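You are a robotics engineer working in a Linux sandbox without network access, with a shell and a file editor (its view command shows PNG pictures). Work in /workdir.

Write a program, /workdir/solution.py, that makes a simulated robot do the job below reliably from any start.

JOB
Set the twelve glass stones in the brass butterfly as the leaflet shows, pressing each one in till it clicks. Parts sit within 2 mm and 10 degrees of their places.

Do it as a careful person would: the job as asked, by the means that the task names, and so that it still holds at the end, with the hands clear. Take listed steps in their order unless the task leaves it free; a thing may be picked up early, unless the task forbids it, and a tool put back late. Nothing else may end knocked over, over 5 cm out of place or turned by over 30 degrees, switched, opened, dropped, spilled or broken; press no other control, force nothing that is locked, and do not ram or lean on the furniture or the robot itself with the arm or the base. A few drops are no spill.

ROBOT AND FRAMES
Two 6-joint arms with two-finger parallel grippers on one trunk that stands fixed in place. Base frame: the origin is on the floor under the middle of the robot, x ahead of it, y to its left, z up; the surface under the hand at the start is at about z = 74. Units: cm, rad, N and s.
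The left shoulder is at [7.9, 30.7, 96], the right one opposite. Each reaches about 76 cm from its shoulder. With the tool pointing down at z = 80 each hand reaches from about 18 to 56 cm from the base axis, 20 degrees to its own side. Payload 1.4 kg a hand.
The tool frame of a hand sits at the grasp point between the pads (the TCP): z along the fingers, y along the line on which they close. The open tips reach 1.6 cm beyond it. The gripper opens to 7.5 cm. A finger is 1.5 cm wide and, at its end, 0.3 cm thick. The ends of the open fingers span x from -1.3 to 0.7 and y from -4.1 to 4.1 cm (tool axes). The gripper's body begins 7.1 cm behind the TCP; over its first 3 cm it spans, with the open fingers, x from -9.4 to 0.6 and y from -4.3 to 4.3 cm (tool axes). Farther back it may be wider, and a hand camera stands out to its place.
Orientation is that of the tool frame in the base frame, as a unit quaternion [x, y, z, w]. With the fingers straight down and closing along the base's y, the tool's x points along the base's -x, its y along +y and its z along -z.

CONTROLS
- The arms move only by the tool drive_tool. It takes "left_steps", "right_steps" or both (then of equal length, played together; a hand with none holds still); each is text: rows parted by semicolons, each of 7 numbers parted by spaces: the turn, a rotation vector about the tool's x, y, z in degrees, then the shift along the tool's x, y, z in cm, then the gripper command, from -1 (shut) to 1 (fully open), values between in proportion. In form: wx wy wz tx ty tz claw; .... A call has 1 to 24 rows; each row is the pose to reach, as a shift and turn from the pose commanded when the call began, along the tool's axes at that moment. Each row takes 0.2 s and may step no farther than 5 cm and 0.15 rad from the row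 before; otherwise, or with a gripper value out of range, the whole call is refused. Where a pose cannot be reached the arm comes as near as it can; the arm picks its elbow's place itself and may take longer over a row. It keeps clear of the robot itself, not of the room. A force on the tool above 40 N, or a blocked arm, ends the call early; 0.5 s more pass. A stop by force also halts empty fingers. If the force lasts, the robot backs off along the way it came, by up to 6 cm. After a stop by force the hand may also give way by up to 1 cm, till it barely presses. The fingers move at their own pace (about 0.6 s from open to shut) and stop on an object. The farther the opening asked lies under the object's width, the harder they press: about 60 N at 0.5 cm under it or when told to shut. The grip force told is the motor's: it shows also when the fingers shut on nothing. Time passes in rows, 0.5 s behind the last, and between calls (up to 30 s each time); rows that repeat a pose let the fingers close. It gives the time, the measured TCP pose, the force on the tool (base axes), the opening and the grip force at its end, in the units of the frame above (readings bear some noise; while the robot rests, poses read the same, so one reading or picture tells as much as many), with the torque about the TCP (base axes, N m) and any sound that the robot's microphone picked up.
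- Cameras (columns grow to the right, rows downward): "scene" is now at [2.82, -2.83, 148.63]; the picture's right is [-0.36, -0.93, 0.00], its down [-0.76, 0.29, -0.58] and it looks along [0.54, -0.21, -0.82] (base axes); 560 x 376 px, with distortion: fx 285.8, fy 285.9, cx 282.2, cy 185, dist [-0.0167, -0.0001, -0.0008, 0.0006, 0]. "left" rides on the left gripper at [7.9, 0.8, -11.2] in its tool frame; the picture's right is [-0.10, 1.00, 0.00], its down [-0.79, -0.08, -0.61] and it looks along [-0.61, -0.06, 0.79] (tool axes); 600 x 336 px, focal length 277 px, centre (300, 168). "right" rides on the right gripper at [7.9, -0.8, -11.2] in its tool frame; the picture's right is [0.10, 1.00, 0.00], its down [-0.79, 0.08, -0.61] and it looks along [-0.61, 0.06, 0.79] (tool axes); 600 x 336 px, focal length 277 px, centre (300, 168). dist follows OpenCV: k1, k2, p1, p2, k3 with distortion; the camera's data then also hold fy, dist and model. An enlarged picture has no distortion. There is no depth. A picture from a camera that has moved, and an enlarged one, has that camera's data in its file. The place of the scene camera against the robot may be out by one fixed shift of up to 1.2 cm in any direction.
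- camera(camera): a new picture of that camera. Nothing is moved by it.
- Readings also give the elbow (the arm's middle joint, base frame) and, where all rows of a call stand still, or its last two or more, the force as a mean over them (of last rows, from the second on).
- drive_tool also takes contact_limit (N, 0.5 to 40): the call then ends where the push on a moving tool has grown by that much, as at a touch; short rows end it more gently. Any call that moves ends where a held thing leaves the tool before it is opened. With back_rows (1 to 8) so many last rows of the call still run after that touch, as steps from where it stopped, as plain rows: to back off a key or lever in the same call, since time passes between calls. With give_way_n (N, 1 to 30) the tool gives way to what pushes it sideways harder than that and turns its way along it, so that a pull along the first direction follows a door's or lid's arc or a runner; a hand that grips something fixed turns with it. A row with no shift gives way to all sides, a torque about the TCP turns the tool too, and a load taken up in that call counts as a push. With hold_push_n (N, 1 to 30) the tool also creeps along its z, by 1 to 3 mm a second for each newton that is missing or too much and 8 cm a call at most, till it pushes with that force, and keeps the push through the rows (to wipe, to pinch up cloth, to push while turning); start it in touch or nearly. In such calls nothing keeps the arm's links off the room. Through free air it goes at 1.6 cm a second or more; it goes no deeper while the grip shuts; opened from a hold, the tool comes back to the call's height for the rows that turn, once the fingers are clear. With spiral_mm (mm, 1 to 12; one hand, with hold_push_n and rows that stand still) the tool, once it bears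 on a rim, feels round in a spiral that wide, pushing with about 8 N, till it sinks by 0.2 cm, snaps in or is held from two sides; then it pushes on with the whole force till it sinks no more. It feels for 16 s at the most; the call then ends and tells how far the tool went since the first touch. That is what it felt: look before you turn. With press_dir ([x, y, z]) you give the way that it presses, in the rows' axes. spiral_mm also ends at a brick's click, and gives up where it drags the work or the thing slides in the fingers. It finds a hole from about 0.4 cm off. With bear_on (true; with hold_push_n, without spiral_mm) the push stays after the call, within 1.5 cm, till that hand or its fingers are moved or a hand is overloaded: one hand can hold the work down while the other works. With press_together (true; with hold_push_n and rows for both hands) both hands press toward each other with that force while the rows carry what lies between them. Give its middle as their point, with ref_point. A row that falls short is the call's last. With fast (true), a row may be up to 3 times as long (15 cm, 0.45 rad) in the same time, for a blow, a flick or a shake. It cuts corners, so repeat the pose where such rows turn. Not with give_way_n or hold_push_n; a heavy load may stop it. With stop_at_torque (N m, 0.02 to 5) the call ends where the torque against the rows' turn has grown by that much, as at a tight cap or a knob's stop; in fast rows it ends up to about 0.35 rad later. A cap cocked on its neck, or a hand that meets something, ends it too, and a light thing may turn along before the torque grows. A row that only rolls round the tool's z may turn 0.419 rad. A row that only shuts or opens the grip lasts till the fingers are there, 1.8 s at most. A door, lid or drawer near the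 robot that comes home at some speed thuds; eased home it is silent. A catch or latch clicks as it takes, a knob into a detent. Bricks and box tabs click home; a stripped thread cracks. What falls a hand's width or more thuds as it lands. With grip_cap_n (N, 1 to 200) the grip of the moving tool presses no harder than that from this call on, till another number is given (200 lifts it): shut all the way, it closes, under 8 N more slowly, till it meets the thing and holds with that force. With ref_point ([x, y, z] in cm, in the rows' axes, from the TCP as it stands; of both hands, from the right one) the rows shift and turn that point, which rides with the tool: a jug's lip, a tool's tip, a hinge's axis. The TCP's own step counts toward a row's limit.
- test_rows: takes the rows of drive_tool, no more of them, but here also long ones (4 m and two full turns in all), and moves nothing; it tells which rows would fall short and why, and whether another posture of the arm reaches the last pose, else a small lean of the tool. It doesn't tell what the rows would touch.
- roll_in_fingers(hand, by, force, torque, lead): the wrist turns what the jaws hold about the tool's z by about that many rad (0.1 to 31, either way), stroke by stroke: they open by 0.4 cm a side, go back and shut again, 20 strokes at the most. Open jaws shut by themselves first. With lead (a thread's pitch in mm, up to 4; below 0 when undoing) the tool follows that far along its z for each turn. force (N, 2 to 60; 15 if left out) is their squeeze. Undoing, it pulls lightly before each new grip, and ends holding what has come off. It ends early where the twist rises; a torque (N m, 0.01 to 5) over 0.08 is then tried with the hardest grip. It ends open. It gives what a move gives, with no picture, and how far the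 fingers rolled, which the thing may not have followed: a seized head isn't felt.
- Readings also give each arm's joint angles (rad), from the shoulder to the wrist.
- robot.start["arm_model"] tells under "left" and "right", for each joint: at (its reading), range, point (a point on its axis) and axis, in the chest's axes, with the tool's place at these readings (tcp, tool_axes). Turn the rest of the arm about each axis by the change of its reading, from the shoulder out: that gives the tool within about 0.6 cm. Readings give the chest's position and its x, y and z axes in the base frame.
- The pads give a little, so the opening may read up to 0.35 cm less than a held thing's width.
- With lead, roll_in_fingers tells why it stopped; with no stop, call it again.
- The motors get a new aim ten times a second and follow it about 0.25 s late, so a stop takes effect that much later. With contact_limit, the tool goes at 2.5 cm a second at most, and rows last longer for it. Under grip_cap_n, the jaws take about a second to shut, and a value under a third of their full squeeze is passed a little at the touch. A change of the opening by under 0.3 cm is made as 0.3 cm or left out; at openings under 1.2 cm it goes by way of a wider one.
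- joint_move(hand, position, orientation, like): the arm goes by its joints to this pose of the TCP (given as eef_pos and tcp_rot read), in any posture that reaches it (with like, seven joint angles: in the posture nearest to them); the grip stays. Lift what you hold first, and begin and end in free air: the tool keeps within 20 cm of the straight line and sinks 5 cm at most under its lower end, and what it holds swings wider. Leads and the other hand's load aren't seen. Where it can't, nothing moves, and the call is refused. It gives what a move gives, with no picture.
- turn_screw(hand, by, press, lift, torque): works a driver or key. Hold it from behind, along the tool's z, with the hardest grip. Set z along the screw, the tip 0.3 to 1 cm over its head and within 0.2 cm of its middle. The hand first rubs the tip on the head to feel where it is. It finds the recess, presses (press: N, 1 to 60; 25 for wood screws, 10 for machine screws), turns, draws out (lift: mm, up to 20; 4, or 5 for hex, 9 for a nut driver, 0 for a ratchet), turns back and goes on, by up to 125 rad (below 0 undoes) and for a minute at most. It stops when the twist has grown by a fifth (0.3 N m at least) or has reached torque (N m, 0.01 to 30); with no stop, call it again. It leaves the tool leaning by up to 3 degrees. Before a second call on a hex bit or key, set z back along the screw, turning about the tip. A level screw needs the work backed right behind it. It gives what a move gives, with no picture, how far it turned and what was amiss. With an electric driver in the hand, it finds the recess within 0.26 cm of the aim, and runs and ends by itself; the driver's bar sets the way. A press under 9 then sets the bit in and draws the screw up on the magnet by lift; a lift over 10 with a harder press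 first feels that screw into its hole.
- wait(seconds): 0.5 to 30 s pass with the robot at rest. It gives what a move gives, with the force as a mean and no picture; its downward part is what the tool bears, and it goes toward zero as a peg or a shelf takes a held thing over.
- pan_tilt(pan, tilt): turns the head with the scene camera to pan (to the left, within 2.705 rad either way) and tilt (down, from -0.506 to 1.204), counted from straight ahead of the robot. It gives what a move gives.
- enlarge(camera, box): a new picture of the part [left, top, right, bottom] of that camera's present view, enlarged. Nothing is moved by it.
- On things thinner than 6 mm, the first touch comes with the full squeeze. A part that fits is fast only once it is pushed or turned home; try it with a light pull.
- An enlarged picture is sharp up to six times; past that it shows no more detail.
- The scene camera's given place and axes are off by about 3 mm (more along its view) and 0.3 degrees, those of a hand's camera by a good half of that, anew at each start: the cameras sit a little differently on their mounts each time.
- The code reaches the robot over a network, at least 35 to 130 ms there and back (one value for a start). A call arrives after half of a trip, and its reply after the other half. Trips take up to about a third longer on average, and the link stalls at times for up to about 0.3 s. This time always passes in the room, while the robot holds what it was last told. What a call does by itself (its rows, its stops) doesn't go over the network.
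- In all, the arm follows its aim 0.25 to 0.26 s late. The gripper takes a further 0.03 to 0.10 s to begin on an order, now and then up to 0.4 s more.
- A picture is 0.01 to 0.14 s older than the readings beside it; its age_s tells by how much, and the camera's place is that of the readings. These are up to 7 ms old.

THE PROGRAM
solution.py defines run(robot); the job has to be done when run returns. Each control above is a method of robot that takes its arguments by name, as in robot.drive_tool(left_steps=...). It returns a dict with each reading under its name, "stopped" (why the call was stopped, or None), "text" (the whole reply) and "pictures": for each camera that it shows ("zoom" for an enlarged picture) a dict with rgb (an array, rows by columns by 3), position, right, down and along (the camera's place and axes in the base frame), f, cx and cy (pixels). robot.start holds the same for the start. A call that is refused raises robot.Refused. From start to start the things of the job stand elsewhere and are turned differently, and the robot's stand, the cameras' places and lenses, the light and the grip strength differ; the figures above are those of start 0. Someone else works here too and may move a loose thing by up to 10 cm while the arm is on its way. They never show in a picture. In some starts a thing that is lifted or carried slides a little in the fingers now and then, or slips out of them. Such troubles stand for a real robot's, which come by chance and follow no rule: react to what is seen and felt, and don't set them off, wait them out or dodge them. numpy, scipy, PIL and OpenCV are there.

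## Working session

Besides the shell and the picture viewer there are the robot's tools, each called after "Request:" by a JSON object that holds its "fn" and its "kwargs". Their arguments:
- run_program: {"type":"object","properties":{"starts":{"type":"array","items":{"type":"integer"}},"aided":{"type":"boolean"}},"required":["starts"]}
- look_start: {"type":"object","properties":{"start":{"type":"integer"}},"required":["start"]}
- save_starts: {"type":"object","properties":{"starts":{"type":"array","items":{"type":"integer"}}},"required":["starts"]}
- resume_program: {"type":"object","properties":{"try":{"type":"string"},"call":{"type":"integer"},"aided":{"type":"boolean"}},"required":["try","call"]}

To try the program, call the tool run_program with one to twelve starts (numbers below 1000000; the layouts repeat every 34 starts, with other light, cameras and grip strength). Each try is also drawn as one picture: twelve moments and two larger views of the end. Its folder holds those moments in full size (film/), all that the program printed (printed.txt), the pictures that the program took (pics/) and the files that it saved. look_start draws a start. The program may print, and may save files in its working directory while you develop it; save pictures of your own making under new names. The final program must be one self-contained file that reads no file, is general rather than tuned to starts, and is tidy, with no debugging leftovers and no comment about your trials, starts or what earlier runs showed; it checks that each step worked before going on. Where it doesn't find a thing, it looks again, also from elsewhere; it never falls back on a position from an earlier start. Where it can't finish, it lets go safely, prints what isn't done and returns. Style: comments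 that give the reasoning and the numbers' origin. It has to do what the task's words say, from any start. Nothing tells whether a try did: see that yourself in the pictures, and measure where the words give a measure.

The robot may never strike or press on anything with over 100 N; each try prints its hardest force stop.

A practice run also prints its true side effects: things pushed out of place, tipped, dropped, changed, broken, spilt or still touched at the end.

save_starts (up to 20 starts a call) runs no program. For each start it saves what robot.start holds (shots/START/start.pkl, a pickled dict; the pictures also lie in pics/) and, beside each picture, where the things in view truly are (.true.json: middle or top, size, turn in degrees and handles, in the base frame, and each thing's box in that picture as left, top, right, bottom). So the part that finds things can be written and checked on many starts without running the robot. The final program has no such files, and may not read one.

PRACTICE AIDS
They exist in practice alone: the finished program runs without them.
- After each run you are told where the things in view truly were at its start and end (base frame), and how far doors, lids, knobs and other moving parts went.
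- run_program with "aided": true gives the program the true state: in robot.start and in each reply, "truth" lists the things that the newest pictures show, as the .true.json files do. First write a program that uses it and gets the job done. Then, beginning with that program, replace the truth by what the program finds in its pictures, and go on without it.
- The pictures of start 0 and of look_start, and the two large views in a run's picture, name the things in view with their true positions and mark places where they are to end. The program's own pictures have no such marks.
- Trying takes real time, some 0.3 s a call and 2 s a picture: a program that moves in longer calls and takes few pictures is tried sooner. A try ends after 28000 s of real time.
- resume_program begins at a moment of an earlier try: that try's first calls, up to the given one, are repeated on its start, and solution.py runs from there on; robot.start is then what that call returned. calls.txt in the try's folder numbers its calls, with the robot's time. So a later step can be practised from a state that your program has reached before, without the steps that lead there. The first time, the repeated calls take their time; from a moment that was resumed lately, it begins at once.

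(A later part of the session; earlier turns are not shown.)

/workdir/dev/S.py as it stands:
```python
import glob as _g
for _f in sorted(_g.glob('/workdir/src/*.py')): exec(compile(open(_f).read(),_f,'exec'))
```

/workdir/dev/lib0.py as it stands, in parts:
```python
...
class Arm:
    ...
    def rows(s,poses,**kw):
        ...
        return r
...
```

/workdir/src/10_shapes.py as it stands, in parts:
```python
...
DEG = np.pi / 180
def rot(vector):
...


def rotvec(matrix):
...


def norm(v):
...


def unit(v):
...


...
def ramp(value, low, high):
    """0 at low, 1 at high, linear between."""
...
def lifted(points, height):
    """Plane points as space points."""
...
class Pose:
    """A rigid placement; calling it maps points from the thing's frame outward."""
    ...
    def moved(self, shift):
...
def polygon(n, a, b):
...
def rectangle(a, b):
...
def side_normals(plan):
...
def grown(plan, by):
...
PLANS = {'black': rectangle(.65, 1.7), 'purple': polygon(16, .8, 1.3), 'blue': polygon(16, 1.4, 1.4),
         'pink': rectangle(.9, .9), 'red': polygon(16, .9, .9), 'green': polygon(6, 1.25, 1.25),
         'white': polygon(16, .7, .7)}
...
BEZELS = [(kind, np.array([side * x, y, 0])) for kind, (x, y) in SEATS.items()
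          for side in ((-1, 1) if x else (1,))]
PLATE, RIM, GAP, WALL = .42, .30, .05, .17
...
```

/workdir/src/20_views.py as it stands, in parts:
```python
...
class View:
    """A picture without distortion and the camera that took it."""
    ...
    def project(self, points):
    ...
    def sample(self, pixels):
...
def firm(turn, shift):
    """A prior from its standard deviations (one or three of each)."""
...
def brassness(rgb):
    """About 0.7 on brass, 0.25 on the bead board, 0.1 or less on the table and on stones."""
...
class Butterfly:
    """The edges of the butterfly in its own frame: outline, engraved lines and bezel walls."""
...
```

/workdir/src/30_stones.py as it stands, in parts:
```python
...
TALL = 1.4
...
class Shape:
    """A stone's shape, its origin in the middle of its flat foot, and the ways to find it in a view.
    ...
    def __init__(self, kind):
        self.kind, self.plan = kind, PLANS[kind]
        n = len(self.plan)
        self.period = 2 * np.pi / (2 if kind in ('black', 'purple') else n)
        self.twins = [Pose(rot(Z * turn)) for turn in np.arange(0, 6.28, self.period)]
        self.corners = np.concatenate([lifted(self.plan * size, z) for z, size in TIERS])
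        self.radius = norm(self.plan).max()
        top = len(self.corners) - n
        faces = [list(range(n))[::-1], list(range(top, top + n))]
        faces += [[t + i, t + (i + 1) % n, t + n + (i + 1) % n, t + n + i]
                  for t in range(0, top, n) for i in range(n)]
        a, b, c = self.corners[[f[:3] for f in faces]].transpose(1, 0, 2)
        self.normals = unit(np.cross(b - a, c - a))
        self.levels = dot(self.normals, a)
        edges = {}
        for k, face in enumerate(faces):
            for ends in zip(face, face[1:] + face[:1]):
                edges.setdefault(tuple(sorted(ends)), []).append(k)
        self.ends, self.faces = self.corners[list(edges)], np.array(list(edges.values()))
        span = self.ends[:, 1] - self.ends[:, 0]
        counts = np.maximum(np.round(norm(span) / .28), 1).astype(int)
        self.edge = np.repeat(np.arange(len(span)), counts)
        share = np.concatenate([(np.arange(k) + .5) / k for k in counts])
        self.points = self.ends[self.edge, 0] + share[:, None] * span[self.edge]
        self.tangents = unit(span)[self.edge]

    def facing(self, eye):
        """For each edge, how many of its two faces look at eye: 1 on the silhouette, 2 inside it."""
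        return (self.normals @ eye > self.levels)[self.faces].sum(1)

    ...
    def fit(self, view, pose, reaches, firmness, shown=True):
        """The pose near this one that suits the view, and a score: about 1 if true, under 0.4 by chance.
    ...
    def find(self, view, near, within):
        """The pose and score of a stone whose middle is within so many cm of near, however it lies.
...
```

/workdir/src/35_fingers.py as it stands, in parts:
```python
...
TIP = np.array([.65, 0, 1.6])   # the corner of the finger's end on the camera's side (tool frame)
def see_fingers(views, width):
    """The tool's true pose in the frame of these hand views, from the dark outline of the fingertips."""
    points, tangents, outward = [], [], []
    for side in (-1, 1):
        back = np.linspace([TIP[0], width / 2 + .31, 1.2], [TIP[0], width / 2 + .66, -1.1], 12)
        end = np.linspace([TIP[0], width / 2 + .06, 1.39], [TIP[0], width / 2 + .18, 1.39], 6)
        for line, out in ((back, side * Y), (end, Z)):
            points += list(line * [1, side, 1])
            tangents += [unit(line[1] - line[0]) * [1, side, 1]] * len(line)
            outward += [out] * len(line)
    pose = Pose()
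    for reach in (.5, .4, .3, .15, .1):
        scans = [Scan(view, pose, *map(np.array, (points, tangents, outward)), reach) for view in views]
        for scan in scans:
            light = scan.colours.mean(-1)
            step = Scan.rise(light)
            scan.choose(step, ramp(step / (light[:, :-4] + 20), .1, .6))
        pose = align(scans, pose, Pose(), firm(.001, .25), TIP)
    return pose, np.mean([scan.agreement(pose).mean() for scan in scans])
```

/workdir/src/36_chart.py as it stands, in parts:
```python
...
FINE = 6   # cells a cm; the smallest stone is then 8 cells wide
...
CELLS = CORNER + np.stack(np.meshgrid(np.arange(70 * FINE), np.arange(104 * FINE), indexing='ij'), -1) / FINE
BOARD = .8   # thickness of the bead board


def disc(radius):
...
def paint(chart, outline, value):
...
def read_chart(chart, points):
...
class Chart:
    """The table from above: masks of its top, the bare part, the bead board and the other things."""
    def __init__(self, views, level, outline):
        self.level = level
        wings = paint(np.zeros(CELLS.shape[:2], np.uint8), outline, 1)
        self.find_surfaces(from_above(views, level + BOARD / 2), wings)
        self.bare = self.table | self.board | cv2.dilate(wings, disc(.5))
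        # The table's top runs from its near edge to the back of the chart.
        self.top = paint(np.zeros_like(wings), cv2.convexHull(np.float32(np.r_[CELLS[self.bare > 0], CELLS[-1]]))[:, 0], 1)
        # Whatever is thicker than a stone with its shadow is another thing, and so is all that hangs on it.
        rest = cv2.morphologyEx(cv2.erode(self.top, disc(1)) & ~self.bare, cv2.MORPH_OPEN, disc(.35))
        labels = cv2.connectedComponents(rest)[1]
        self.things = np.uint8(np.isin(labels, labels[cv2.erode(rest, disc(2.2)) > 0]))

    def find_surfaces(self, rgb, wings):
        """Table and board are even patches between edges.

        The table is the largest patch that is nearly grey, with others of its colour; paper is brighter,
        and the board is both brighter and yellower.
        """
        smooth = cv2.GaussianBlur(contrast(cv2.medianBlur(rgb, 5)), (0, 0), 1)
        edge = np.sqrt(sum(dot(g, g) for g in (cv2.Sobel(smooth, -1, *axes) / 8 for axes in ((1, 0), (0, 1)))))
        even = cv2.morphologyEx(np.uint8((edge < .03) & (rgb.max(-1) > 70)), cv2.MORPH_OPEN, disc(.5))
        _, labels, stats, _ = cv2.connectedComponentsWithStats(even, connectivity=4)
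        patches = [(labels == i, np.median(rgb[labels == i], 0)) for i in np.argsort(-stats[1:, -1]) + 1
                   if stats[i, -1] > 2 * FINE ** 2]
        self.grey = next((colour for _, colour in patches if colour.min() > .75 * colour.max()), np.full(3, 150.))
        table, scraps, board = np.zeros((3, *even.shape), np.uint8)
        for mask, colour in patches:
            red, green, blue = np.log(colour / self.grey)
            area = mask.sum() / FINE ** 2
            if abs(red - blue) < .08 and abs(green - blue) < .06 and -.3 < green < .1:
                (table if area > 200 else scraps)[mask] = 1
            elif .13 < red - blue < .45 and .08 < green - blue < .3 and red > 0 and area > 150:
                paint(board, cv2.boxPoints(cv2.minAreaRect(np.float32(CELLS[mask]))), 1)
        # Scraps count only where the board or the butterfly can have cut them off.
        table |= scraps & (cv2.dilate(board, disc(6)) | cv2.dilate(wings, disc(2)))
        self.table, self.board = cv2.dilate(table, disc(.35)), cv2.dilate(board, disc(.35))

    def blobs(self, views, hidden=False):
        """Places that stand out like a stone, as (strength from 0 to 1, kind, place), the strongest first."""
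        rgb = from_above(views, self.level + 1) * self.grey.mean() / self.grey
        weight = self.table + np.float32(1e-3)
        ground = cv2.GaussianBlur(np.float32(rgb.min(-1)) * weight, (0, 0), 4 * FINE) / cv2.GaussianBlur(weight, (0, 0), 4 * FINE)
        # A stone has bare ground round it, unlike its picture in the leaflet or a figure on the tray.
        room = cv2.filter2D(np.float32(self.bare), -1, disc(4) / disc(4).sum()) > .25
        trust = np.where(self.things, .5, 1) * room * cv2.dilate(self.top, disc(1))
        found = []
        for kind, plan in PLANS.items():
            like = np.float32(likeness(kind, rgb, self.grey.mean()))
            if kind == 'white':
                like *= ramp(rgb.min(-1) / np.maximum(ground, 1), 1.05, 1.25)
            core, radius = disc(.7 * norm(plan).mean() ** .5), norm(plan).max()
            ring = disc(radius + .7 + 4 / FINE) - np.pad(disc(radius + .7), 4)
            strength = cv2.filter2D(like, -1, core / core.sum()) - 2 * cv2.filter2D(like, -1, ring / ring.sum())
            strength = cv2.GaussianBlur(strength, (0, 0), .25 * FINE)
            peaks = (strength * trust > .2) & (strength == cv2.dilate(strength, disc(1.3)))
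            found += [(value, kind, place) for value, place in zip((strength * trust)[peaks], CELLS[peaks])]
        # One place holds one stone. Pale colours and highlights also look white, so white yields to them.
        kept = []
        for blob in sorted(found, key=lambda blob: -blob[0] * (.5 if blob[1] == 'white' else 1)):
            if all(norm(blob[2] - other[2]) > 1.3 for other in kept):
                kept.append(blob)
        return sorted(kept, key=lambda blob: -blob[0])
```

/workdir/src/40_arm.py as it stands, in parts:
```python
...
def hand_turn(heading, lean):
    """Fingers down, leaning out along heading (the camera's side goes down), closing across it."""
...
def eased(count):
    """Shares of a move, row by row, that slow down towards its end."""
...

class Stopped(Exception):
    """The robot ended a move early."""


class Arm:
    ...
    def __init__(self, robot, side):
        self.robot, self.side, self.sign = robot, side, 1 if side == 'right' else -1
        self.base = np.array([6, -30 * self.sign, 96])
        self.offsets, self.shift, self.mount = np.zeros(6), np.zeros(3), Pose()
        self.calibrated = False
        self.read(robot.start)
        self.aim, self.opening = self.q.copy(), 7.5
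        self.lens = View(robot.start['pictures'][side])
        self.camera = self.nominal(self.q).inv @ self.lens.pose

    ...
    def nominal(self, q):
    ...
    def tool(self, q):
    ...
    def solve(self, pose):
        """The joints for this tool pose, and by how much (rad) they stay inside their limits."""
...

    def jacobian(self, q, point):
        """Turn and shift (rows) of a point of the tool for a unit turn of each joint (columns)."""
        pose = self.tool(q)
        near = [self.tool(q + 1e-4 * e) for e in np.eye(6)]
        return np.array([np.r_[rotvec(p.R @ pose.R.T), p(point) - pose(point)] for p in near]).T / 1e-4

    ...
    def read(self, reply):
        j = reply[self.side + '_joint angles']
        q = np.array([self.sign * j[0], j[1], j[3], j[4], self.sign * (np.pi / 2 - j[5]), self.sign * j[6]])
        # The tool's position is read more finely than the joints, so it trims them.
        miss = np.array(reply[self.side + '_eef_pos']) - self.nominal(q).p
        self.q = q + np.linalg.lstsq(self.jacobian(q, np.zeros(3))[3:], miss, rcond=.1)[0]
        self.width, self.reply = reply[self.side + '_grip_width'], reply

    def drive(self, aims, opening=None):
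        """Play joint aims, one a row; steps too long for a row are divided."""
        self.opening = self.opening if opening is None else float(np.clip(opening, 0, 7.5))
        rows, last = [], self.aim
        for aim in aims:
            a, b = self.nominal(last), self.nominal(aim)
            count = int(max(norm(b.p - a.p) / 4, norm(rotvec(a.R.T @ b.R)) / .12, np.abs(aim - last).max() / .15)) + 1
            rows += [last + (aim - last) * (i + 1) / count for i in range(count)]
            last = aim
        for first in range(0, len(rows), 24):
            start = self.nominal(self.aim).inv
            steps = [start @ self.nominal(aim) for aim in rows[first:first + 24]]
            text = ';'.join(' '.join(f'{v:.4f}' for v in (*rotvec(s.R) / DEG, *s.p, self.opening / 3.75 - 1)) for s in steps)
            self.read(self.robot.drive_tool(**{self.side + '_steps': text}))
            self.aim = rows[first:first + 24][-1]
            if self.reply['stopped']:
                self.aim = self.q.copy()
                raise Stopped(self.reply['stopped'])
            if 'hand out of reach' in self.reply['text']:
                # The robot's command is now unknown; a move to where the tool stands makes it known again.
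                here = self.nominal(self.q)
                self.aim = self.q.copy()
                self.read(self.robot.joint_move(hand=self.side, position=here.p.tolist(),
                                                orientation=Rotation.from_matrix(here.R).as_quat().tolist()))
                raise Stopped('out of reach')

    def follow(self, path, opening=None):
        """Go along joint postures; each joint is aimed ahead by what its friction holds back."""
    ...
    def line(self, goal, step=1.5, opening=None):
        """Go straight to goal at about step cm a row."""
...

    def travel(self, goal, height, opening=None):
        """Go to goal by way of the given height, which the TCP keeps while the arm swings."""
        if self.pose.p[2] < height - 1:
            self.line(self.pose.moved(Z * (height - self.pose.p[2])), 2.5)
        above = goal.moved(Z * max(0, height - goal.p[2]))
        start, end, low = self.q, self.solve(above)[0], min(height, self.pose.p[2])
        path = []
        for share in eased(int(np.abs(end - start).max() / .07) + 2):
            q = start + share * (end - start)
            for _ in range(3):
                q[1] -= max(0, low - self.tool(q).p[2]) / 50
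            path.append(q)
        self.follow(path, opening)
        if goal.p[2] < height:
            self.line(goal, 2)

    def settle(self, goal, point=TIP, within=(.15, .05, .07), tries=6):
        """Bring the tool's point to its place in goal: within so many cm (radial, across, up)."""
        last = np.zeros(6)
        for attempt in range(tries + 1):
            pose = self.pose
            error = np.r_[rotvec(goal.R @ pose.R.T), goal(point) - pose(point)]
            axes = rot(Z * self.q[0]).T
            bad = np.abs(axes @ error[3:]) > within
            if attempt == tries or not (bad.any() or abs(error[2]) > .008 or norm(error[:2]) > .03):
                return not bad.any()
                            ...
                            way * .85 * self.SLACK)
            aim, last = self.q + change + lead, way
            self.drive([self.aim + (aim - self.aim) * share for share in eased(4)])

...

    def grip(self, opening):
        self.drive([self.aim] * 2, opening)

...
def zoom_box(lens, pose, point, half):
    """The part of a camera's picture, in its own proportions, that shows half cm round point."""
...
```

```bash
cd /workdir; python3 - <<'E'
s=open('src/36_chart.py').read()
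s=s.replace("BOARD = .8   # thickness of the bead board\n","BOARD, BOARD_DEPTH = .8, 11.5   # the bead board's thickness, and its flat top from front to back\n")
s=s.replace("""                paint(board, cv2.boxPoints(cv2.minAreaRect(np.float32(CELLS[mask]))), 1)
""","""                # The robot's own front may hide the board's near part, so it is drawn from its far side.
                a, b = sorted(cv2.boxPoints(cv2.minAreaRect(np.float32(CELLS[mask]))), key=lambda p: p[0])[2:]
                depth = unit(a - b)[::-1] * [1, -1] * np.sign(b[1] - a[1]) * (BOARD_DEPTH - .5)
                paint(board, np.array([a, b, b + depth, a + depth]), 1)
""")
s=s.replace("def blobs(self, views, hidden=False):","def blobs(self, views):")
s=s.replace("""        self.things = np.uint8(np.isin(labels, labels[cv2.erode(rest, disc(2.2)) > 0]))
""","""        self.things = np.uint8(np.isin(labels, labels[cv2.erode(rest, disc(2.2)) > 0]))
        self.leaflets = self.things & np.isin(labels, labels[-2 * FINE])
""")
s+='''

def hand_points(closed, opening):
    """Points on the fingers, wherever they are between these widths, and on the rest of the hand."""
    fingers = []
    for back in (0, .4, .8, 1.3, 2, 3, 4.2, 5.6, 7.1):
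        for x in np.linspace(TIP[0], -.55 - 1.02 * back, 3 + int(back)):
            fingers += [(x, side * y / 2, TIP[2] - back) for side in (-1, 1)
                        for y in (closed, opening, opening + .6 + .3 * back)]
    return np.array(fingers)


# The gripper's body as the robot's data give it, the wrist behind it, and the camera as a ball of 3 cm.
HAND_BODY = np.array([(x, y, z) for x in np.linspace(-9.4, .6, 5) for y in np.linspace(-4.3, 4.3, 5)
                      for z in (-7.1, -10.1, -14, -19)]
                     + [np.array([7.9, 0, -11.2]) + 3 * np.array([np.cos(t) * r, y, np.sin(t) * r])
                        for t in np.arange(0, 6.2, np.pi / 6) for y, r in ((-.7, .85), (0, 1), (.7, .85))])


class Relief:
    """Heights over the chart: as they are, and widened for the doubt about where things stand."""

    def __init__(self, heights):
        self.exact, self.near, self.wide = heights, cv2.dilate(heights, disc(.55)), cv2.dilate(heights, disc(1.4))

    def cost(self, pose, fingers):
        """What it costs to have the hand here: nothing with room to spare, infinity if it would touch."""
        fingers, body = pose(fingers), pose(HAND_BODY)
        tight, roomy = ((fingers[:, 2] - read_chart(chart, fingers)).min() for chart in (self.exact, self.near))
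        above = (body[:, 2] - read_chart(self.wide, body)).min()
        if tight < .1 or above < .3:
            return np.inf
        return 2 * ramp(roomy, .15, -.1) + ramp(tight, .2, .1) + ramp(above, 1.5, .3)

    def room(self, points):
        return (points[:, 2] - read_chart(self.wide, points)).min()

    def error(self, points):
        """How much too high the points of a resting stone must have been measured."""
        most, least = ((points[:, 2] - read_chart(chart, points)).min()
                       for chart in (cv2.erode(self.exact, disc(.55)), self.near))
        return np.clip(np.clip(0, least, most), -1, 1)
'''
open('src/36_chart.py','w').write(s)

s=open('src/40_arm.py').read()
a=s.index("    def travel("); b=s.index("    def settle(")
s=s[:a]+'''    def route(self, goal, height):
        """Postures from above the present place to above goal, with the TCP at this height or more."""
        start, end = (self.solve(pose.moved(Z * max(0, height - pose.p[2])))[0] for pose in (self.pose, goal))
        path = []
        for share in eased(int(np.abs(end - start).max() / .07) + 2):
            q = start + share * (end - start)
            for _ in range(3):
                q[1] -= max(0, height - self.tool(q).p[2]) / 50
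            path.append(q)
        return path

    def travel(self, goal, height, opening=None):
        path = self.route(goal, height)
        if self.pose.p[2] < height - .5:
            self.line(self.pose.moved(Z * (height - self.pose.p[2])), 2)
        self.follow(path, opening)
        if goal.p[2] < height:
            self.line(goal, 1.5)

'''+s[b:]
s=s.replace('''    def drive(self, aims, opening=None):''','''    def rows(self, aims):
        start = self.nominal(self.aim).inv
        steps = [start @ self.nominal(aim) for aim in aims]
        return {self.side + '_steps': ';'.join(
            ' '.join(f'{v:.4f}' for v in (*rotvec(step.R) / DEG, *step.p, self.opening / 3.75 - 1)) for step in steps)}

    def allows(self, path):
        """Whether the robot, which knows its own body best, would go along these postures."""
        picked = np.linspace(0, len(path) - 1, min(len(path), 24)).round().astype(int)
        return 'fall short' not in self.robot.test_rows(**self.rows([path[i] for i in picked]))['text']

    def drive(self, aims, opening=None):''')
a=s.index("            start = self.nominal(self.aim).inv\n            steps = [start @ self.nominal(aim) for aim in rows"); b=s.index("            self.aim = rows[first:first + 24][-1]")
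s=s[:a]+"            self.read(self.robot.drive_tool(**self.rows(rows[first:first + 24])))\n"+s[b:]
s=s.replace("""        self.width, self.reply = reply[self.side + '_grip_width'], reply
""","""        self.width, self.reply = reply[self.side + '_grip_width'], reply
        self.clicked |= any(sound in str(reply.get('heard')) for sound in ('snap', 'click'))
""").replace("self.calibrated = False\n","self.calibrated = self.parked = self.clicked = False\n")
s=s.replace('''    def grip(self, opening):''','''    def ease_to(self, aim):
        self.drive([self.aim + (aim - self.aim) * share for share in eased(4)])

    def grip(self, opening):''').replace("""            aim, last = self.q + change + lead, way
            self.drive([self.aim + (aim - self.aim) * share for share in eased(4)])""","""            self.ease_to(self.q + change + lead)
            last = way""")
s=s.replace('''    def jacobian(self, q, point):''','''    def effort(self, pose):
        """How awkward this tool pose is: 0 at ease, about 3 at the arm's limits, infinity beyond them."""
        q, margin = self.solve(pose)
        if margin < .06:
            return np.inf
        cramped = -self.body_room(q)
        lean = np.arcsin(pose.R[2, 0])
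        return (1.5 * ramp(q[2], 1.1, .4) + ramp(margin, .3, .06) + .15 * q[5] ** 2 + 1.5 * (-lean - 15 * DEG) ** 2
                + (np.inf if cramped > 3 else max(0, cramped + 2)))

    def body_room(self, q):
        """Roughly how far the hand stays from the robot: its front ledge up to z = 88, its trunk above."""
        x, y, z = self.nominal(q)(np.r_[HAND_BODY, [TIP]]).T
        return np.maximum(np.minimum(x - 12, np.maximum(x - 17, z - 88)), np.abs(y) - 42).min()

    def jacobian(self, q, point):''')
s=s.replace("""        lean = np.arcsin(pose.R[2, 0])
        return (1.5 * ramp(q[2], 1.1, .4) + ramp(margin, .3, .06) + .15 * q[5] ** 2 + 1.5 * (-lean - 15 * DEG) ** 2""","""        lean = -np.arcsin(pose.R[2, 0])
        return (1.5 * ramp(q[2], 1.1, .4) + ramp(margin, .3, .06) + .15 * q[5] ** 2 + 1.5 * (lean - 15 * DEG) ** 2""")
open('src/40_arm.py','w').write(s)

s=open('src/30_stones.py').read()
s=s.replace("""        self.radius = norm(self.plan).max()
""","""        self.radius = norm(self.plan).max()
        # Where the pads can take it: across opposite sides; the oval only across its two axes.
        self.sides = lifted(side_normals(rectangle(1, 1) if kind == 'purple' else self.plan), 0)
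""")
s=s.replace('''    def facing(self, eye):''','''    def width(self, direction):
        return np.ptp(self.corners @ direction)

    def facing(self, eye):''')
open('src/30_stones.py','w').write(s)
E
python3 -c "
import sys; sys.path.insert(0,'dev')
from S import *
print(hand_turn(0,.3)[2,0], len(hand_points(1,2)), len(HAND_BODY))"
cat > src/50_bench.py <<'E'


# ---------------------------------------------------------------- the bench: what is where, and safe moves

class Stone:
    """A loose stone and about where its middle is."""

    def __init__(self, shape, middle):
        self.shape, self.middle = shape, middle


class Bench:
    """Places are kept as the scene camera sees them; each arm learns to go by those."""

    def __init__(self, robot):
        self.robot, self.butterfly = robot, Butterfly()
        self.shapes = {kind: Shape(kind) for kind in PLANS}
        self.arms = [Arm(robot, 'right'), Arm(robot, 'left')]
        self.level, self.lens, self.fly, self.chart = 74., None, None, None
        self.loose, self.done = [], set()

    def outline(self, fly):
        return fly(lifted(self.butterfly.outline, 0))

    def seat(self, bezel):
        return self.fly(BEZELS[bezel][1])

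    # -- the scene camera

    def look(self, point=None, half=None):
        box = zoom_box(self.lens, self.lens.pose, point, half)
        return View(self.robot.enlarge(camera='scene', box=box)['pictures']['zoom'])

    def find_butterfly(self, view):
        """The pose of the largest butterfly-shaped patch of brass in the view, or None."""
        grid = np.stack(np.meshgrid(np.arange(15, 90, .5), np.arange(-60, 50, .5), [self.level]), -1)[:, :, 0]
        brass = ramp(brassness(view.sample(view.project(grid))), .35, .55)
        guesses = []
        for yaw in np.arange(0, 360, 5) * DEG:
            shape = np.zeros((71, 71), np.float32)
            cv2.fillPoly(shape, [np.int32(self.butterfly.outline @ rot(Z * yaw)[:2, :2].T * 2 + 35.5)], 1)
            template = (2 * shape - cv2.dilate(shape, np.ones((7, 7)))) / shape.sum()
            _, best, _, (column, row) = cv2.minMaxLoc(cv2.matchTemplate(brass, template, cv2.TM_CCORR))
            guesses.append((best, Pose(rot(Z * yaw), grid[row + 35, column + 35] + Z * PLATE)))
        best, pose = max(guesses, key=lambda guess: guess[0])
        # Its apparent size gives the table's height the first time; after that the height is kept.
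        doubt = firm([.003, .003, .1], [1.5, 1.5, .001 if self.chart else 1.5])
        pose, support, _ = self.butterfly.fit([self.look(pose.p, 13)], pose, (1.2, .8, .5, .3, .2, .15, .15), doubt)
        note('butterfly', round(best, 2), int(support), pose.p, rotvec(pose.R)[2] / DEG)
        return Pose(rot(Z * rotvec(pose.R)[2]), pose.p) if best > .45 and support > 80 else None

    def survey(self):
        """With the arms out of the way, find the butterfly, the free ground and the loose stones."""
        for arm in self.arms:
            self.park(arm)
        # The first way of the head takes in the table between the arms; the others are for a second look.
        for pan, tilt in ((-.22, 1), (.25, .9), (-.6, .9)):
            if self.lens is None:
                self.robot.pan_tilt(pan=pan, tilt=tilt)
                self.lens = View(self.robot.camera(camera='scene')['pictures']['scene'])
            whole = self.look()
            fly = self.find_butterfly(whole)
            if fly:
                break
            self.lens = None
        else:
            raise Trouble('the butterfly is not to be seen')
        self.fly, self.level = fly, fly.p[2] - PLATE
        views = [whole] + [self.look(np.array([x, y, self.level]), 12) for x in (26, 43, 61) for y in (-38, -10, 18)]
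        self.chart, self.loose = Chart(views, self.level, self.outline(fly)), []
        self.gather(self.chart.blobs(views), self.look, sure=.6)

    def lacking(self, kind):
        return (sum(other == kind and bezel not in self.done for bezel, (other, _) in enumerate(BEZELS))
                > sum(stone.shape.kind == kind for stone in self.loose))

    def gather(self, blobs, look, sure):
        """Take the best blobs for the stones not yet found; those under sure must stand a close look."""
        for strength, kind, place in blobs:
            middle, shape = np.r_[place, self.level + 1], self.shapes[kind]
            known = [stone.middle for stone in self.loose] + [self.seat(bezel) for bezel in self.done]
            if self.lacking(kind) and all(norm(place - other[:2]) > 1.2 for other in known):
                if strength > sure or shape.find(look(middle, 3), middle, .8)[1] > .5:
                    self.loose.append(Stone(shape, middle))
                    note('  stone', kind, place, round(strength, 2))

    def search(self, kind):
        """Look for a missing stone with the hand cameras, first along the strip that the robot's front hides."""
        for x in (27, 42):
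            for arm in self.arms:
                for y in (-42, -24, -6):
                    goal = Pose(hand_turn(arm.sign * 80 * DEG, 0), [x, y * arm.sign, self.level + 15])
                    if arm.effort(goal) < np.inf:
                        self.take_up(arm)
                        self.go(arm, goal, 7.5)
                        views = [arm.look()]
                        self.gather(Chart(views, self.level, self.outline(self.fly)).blobs(views), arm.look, sure=1)
                        if not self.lacking(kind):
                            return

    # -- the hand cameras

    def see_butterfly(self, views, pivot=np.zeros(3), rough=False):
        """The butterfly as this posture of the arm has it, and the support for that."""
        if not rough:
            return self.butterfly.fit(views, self.fly, (.7, .45, .28, .2, .12, .08), firm([.01, .01, .05], .5), pivot)[:2]
        reaches = (2, 1.5, 1, .7, .5, .28, .2, .12, .1)
        fits = [self.butterfly.fit(views, self.fly.moved([x, y, 0]), reaches, firm(.07, 1.5))[:2]
                for x, y in ((0, 0), (2, 0), (-2, 0), (0, 2), (0, -2))]
        return max(fits, key=lambda fit: fit[1])

    def calibrate(self, arm):
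        """Learn the errors of the arm's joints from views of the butterfly, and its camera's from the fingers."""
        sights, views = [], []
        toward = self.fly.p - arm.base
        bearing, out = np.arctan2(toward[1], toward[0]), unit(toward * [1, 1, 0])
        for turn, lean, back, height in ((0, 20, 8, 16), (-45, 25, 4, 10), (0, 35, 16, 11), (45, 25, 4, 10), (0, 5, 7, 9)):
            goal = Pose(hand_turn(bearing + turn * DEG, lean * DEG))
            goal.p = self.fly.p - out * back + Z * height - goal.R[:, 2] * [5, 5, 0]
            while arm.solve(goal)[1] < .2 and (goal.p - arm.base) @ out > 25:
                goal.p -= out
            goal.p[2] += max(0, 4 - self.relief().room(goal(np.r_[HAND_BODY, hand_points(0, 7.5)])))
            self.go(arm, goal, 7.5)
            view = arm.look()
            seen, support = self.see_butterfly([view], rough=True)
            view.pose = arm.mount.inv @ arm.pose.inv @ view.pose
            views.append(view)
            if support > 120:
                sights.append((arm.q, self.fly @ seen.inv @ arm.pose @ arm.mount))
            arm.mount = see_fingers(views, arm.width).inv

            def misses(x):
                arm.offsets, arm.shift = x[:6], x[6:]
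                pairs = [(arm.tool(q) @ arm.mount, true) for q, true in sights]
                return np.concatenate([np.r_[rotvec(a.R @ b.R.T) / .003, (a.p - b.p) / .15] for a, b in pairs]
                                      + [x[:6] / [.012, .012, .012, .04, .04, .04], x[6:] / .7])

            best = least_squares(misses, np.r_[arm.offsets, arm.shift], loss='soft_l1')
            arm.offsets, arm.shift = best.x[:6], best.x[6:]
        note('calibrated', arm.side, len(sights), (best.x[:6] / DEG).round(1), best.x[6:], arm.mount.p, np.abs(best.fun[:-9]).max().round(1) if sights else '')
        # A sight that disagrees by ten times the usual scatter means that the butterfly was moved meanwhile.
        if len(sights) < 4 or np.abs(best.fun[:-9]).max() > 10:
            arm.offsets, arm.shift = np.zeros(6), np.zeros(3)
            raise Trouble('the hand camera does not find the butterfly where it was')
        arm.calibrated = True

    # -- moving

    def relief(self, without=None):
        chart = self.chart
        # The leaflets stand upright; of the other things the candles are the tallest, with 7.4 cm.
        heights = np.float32(np.maximum(8 * chart.things, 30 * chart.leaflets))
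        for stone in self.loose:
            paint(heights, stone.middle[:2] + polygon(16, 1, 1) * (stone.shape.radius + 1.2), 0)
        ground = paint(np.float32(chart.board) * BOARD, self.outline(self.fly), PLATE)
        for bezel, (kind, seat) in enumerate(BEZELS):
            paint(ground, self.fly(lifted(grown(PLANS[kind], GAP + WALL), 0) + seat), PLATE + RIM)
            paint(ground, self.fly(lifted(grown(PLANS[kind], -.1), 0) + seat), PLATE + TALL * (bezel in self.done))
        heights = np.maximum(heights, ground)
        for stone in self.loose:
            if stone is not without:
                top = read_chart(ground, stone.middle) + TALL + .5
                ring = stone.middle[:2] + polygon(16, 1, 1) * stone.shape.radius
                heights = np.maximum(heights, paint(np.zeros_like(heights), ring, float(top)))
        return Relief(heights + self.level)

    def passage(self, arm, goal):
        """The lowest height at which the arm can swing to goal, so that a stone that slips has not far to fall."""
        if not self.chart:
            return self.level + 18
        relief, points = self.relief(), np.r_[HAND_BODY, hand_points(0, 5), [TIP + .8 * Z]]
        margin = 1.3 if arm.calibrated else 4
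        cramped = min(0, arm.body_room(arm.q), arm.body_room(arm.solve(goal)[0]))
        for height in self.level + np.arange(4, 22, 1.):
            if all(relief.room(arm.tool(q)(points)) > margin and arm.body_room(q) >= cramped
                   for q in arm.route(goal, height)):
                break
        return height

    def can_go(self, arm, goal):
        return arm.allows(arm.route(goal, self.passage(arm, goal)) + [arm.solve(goal)[0]])

    def go(self, arm, goal, opening=None):
        arm.parked = False
        arm.travel(goal, self.passage(arm, goal), opening)

    def park(self, arm):
        """Put the arm out to its side, where it neither hides the table nor meets the other arm."""
        if not arm.parked:
            self.go(arm, Pose(hand_turn(-1.1 * arm.sign, 0), [18, -55 * arm.sign, 98]))
            arm.parked = True

    def take_up(self, arm):
        """Make this the arm that works."""
        for other in self.arms:
            if other is not arm:
                self.park(other)
        if not arm.calibrated:
            self.calibrate(arm)
E
sed -i 's/    return pose, np.mean(\[scan.agreement(pose).mean() for scan in scans\])/    return pose/' src/35_fingers.py
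python3 - <<'E'
s=open('/workdir/src/40_arm.py').read()
s=s.replace('''class Stopped(Exception):
    """The robot ended a move early."""''','''class Trouble(Exception):
    """A step has not gone as planned, so things have to be looked at afresh."""''').replace('raise Stopped','raise Trouble')
open('/workdir/src/40_arm.py','w').write(s)
E
```

```text
-0.29552020666133955 294 136
```

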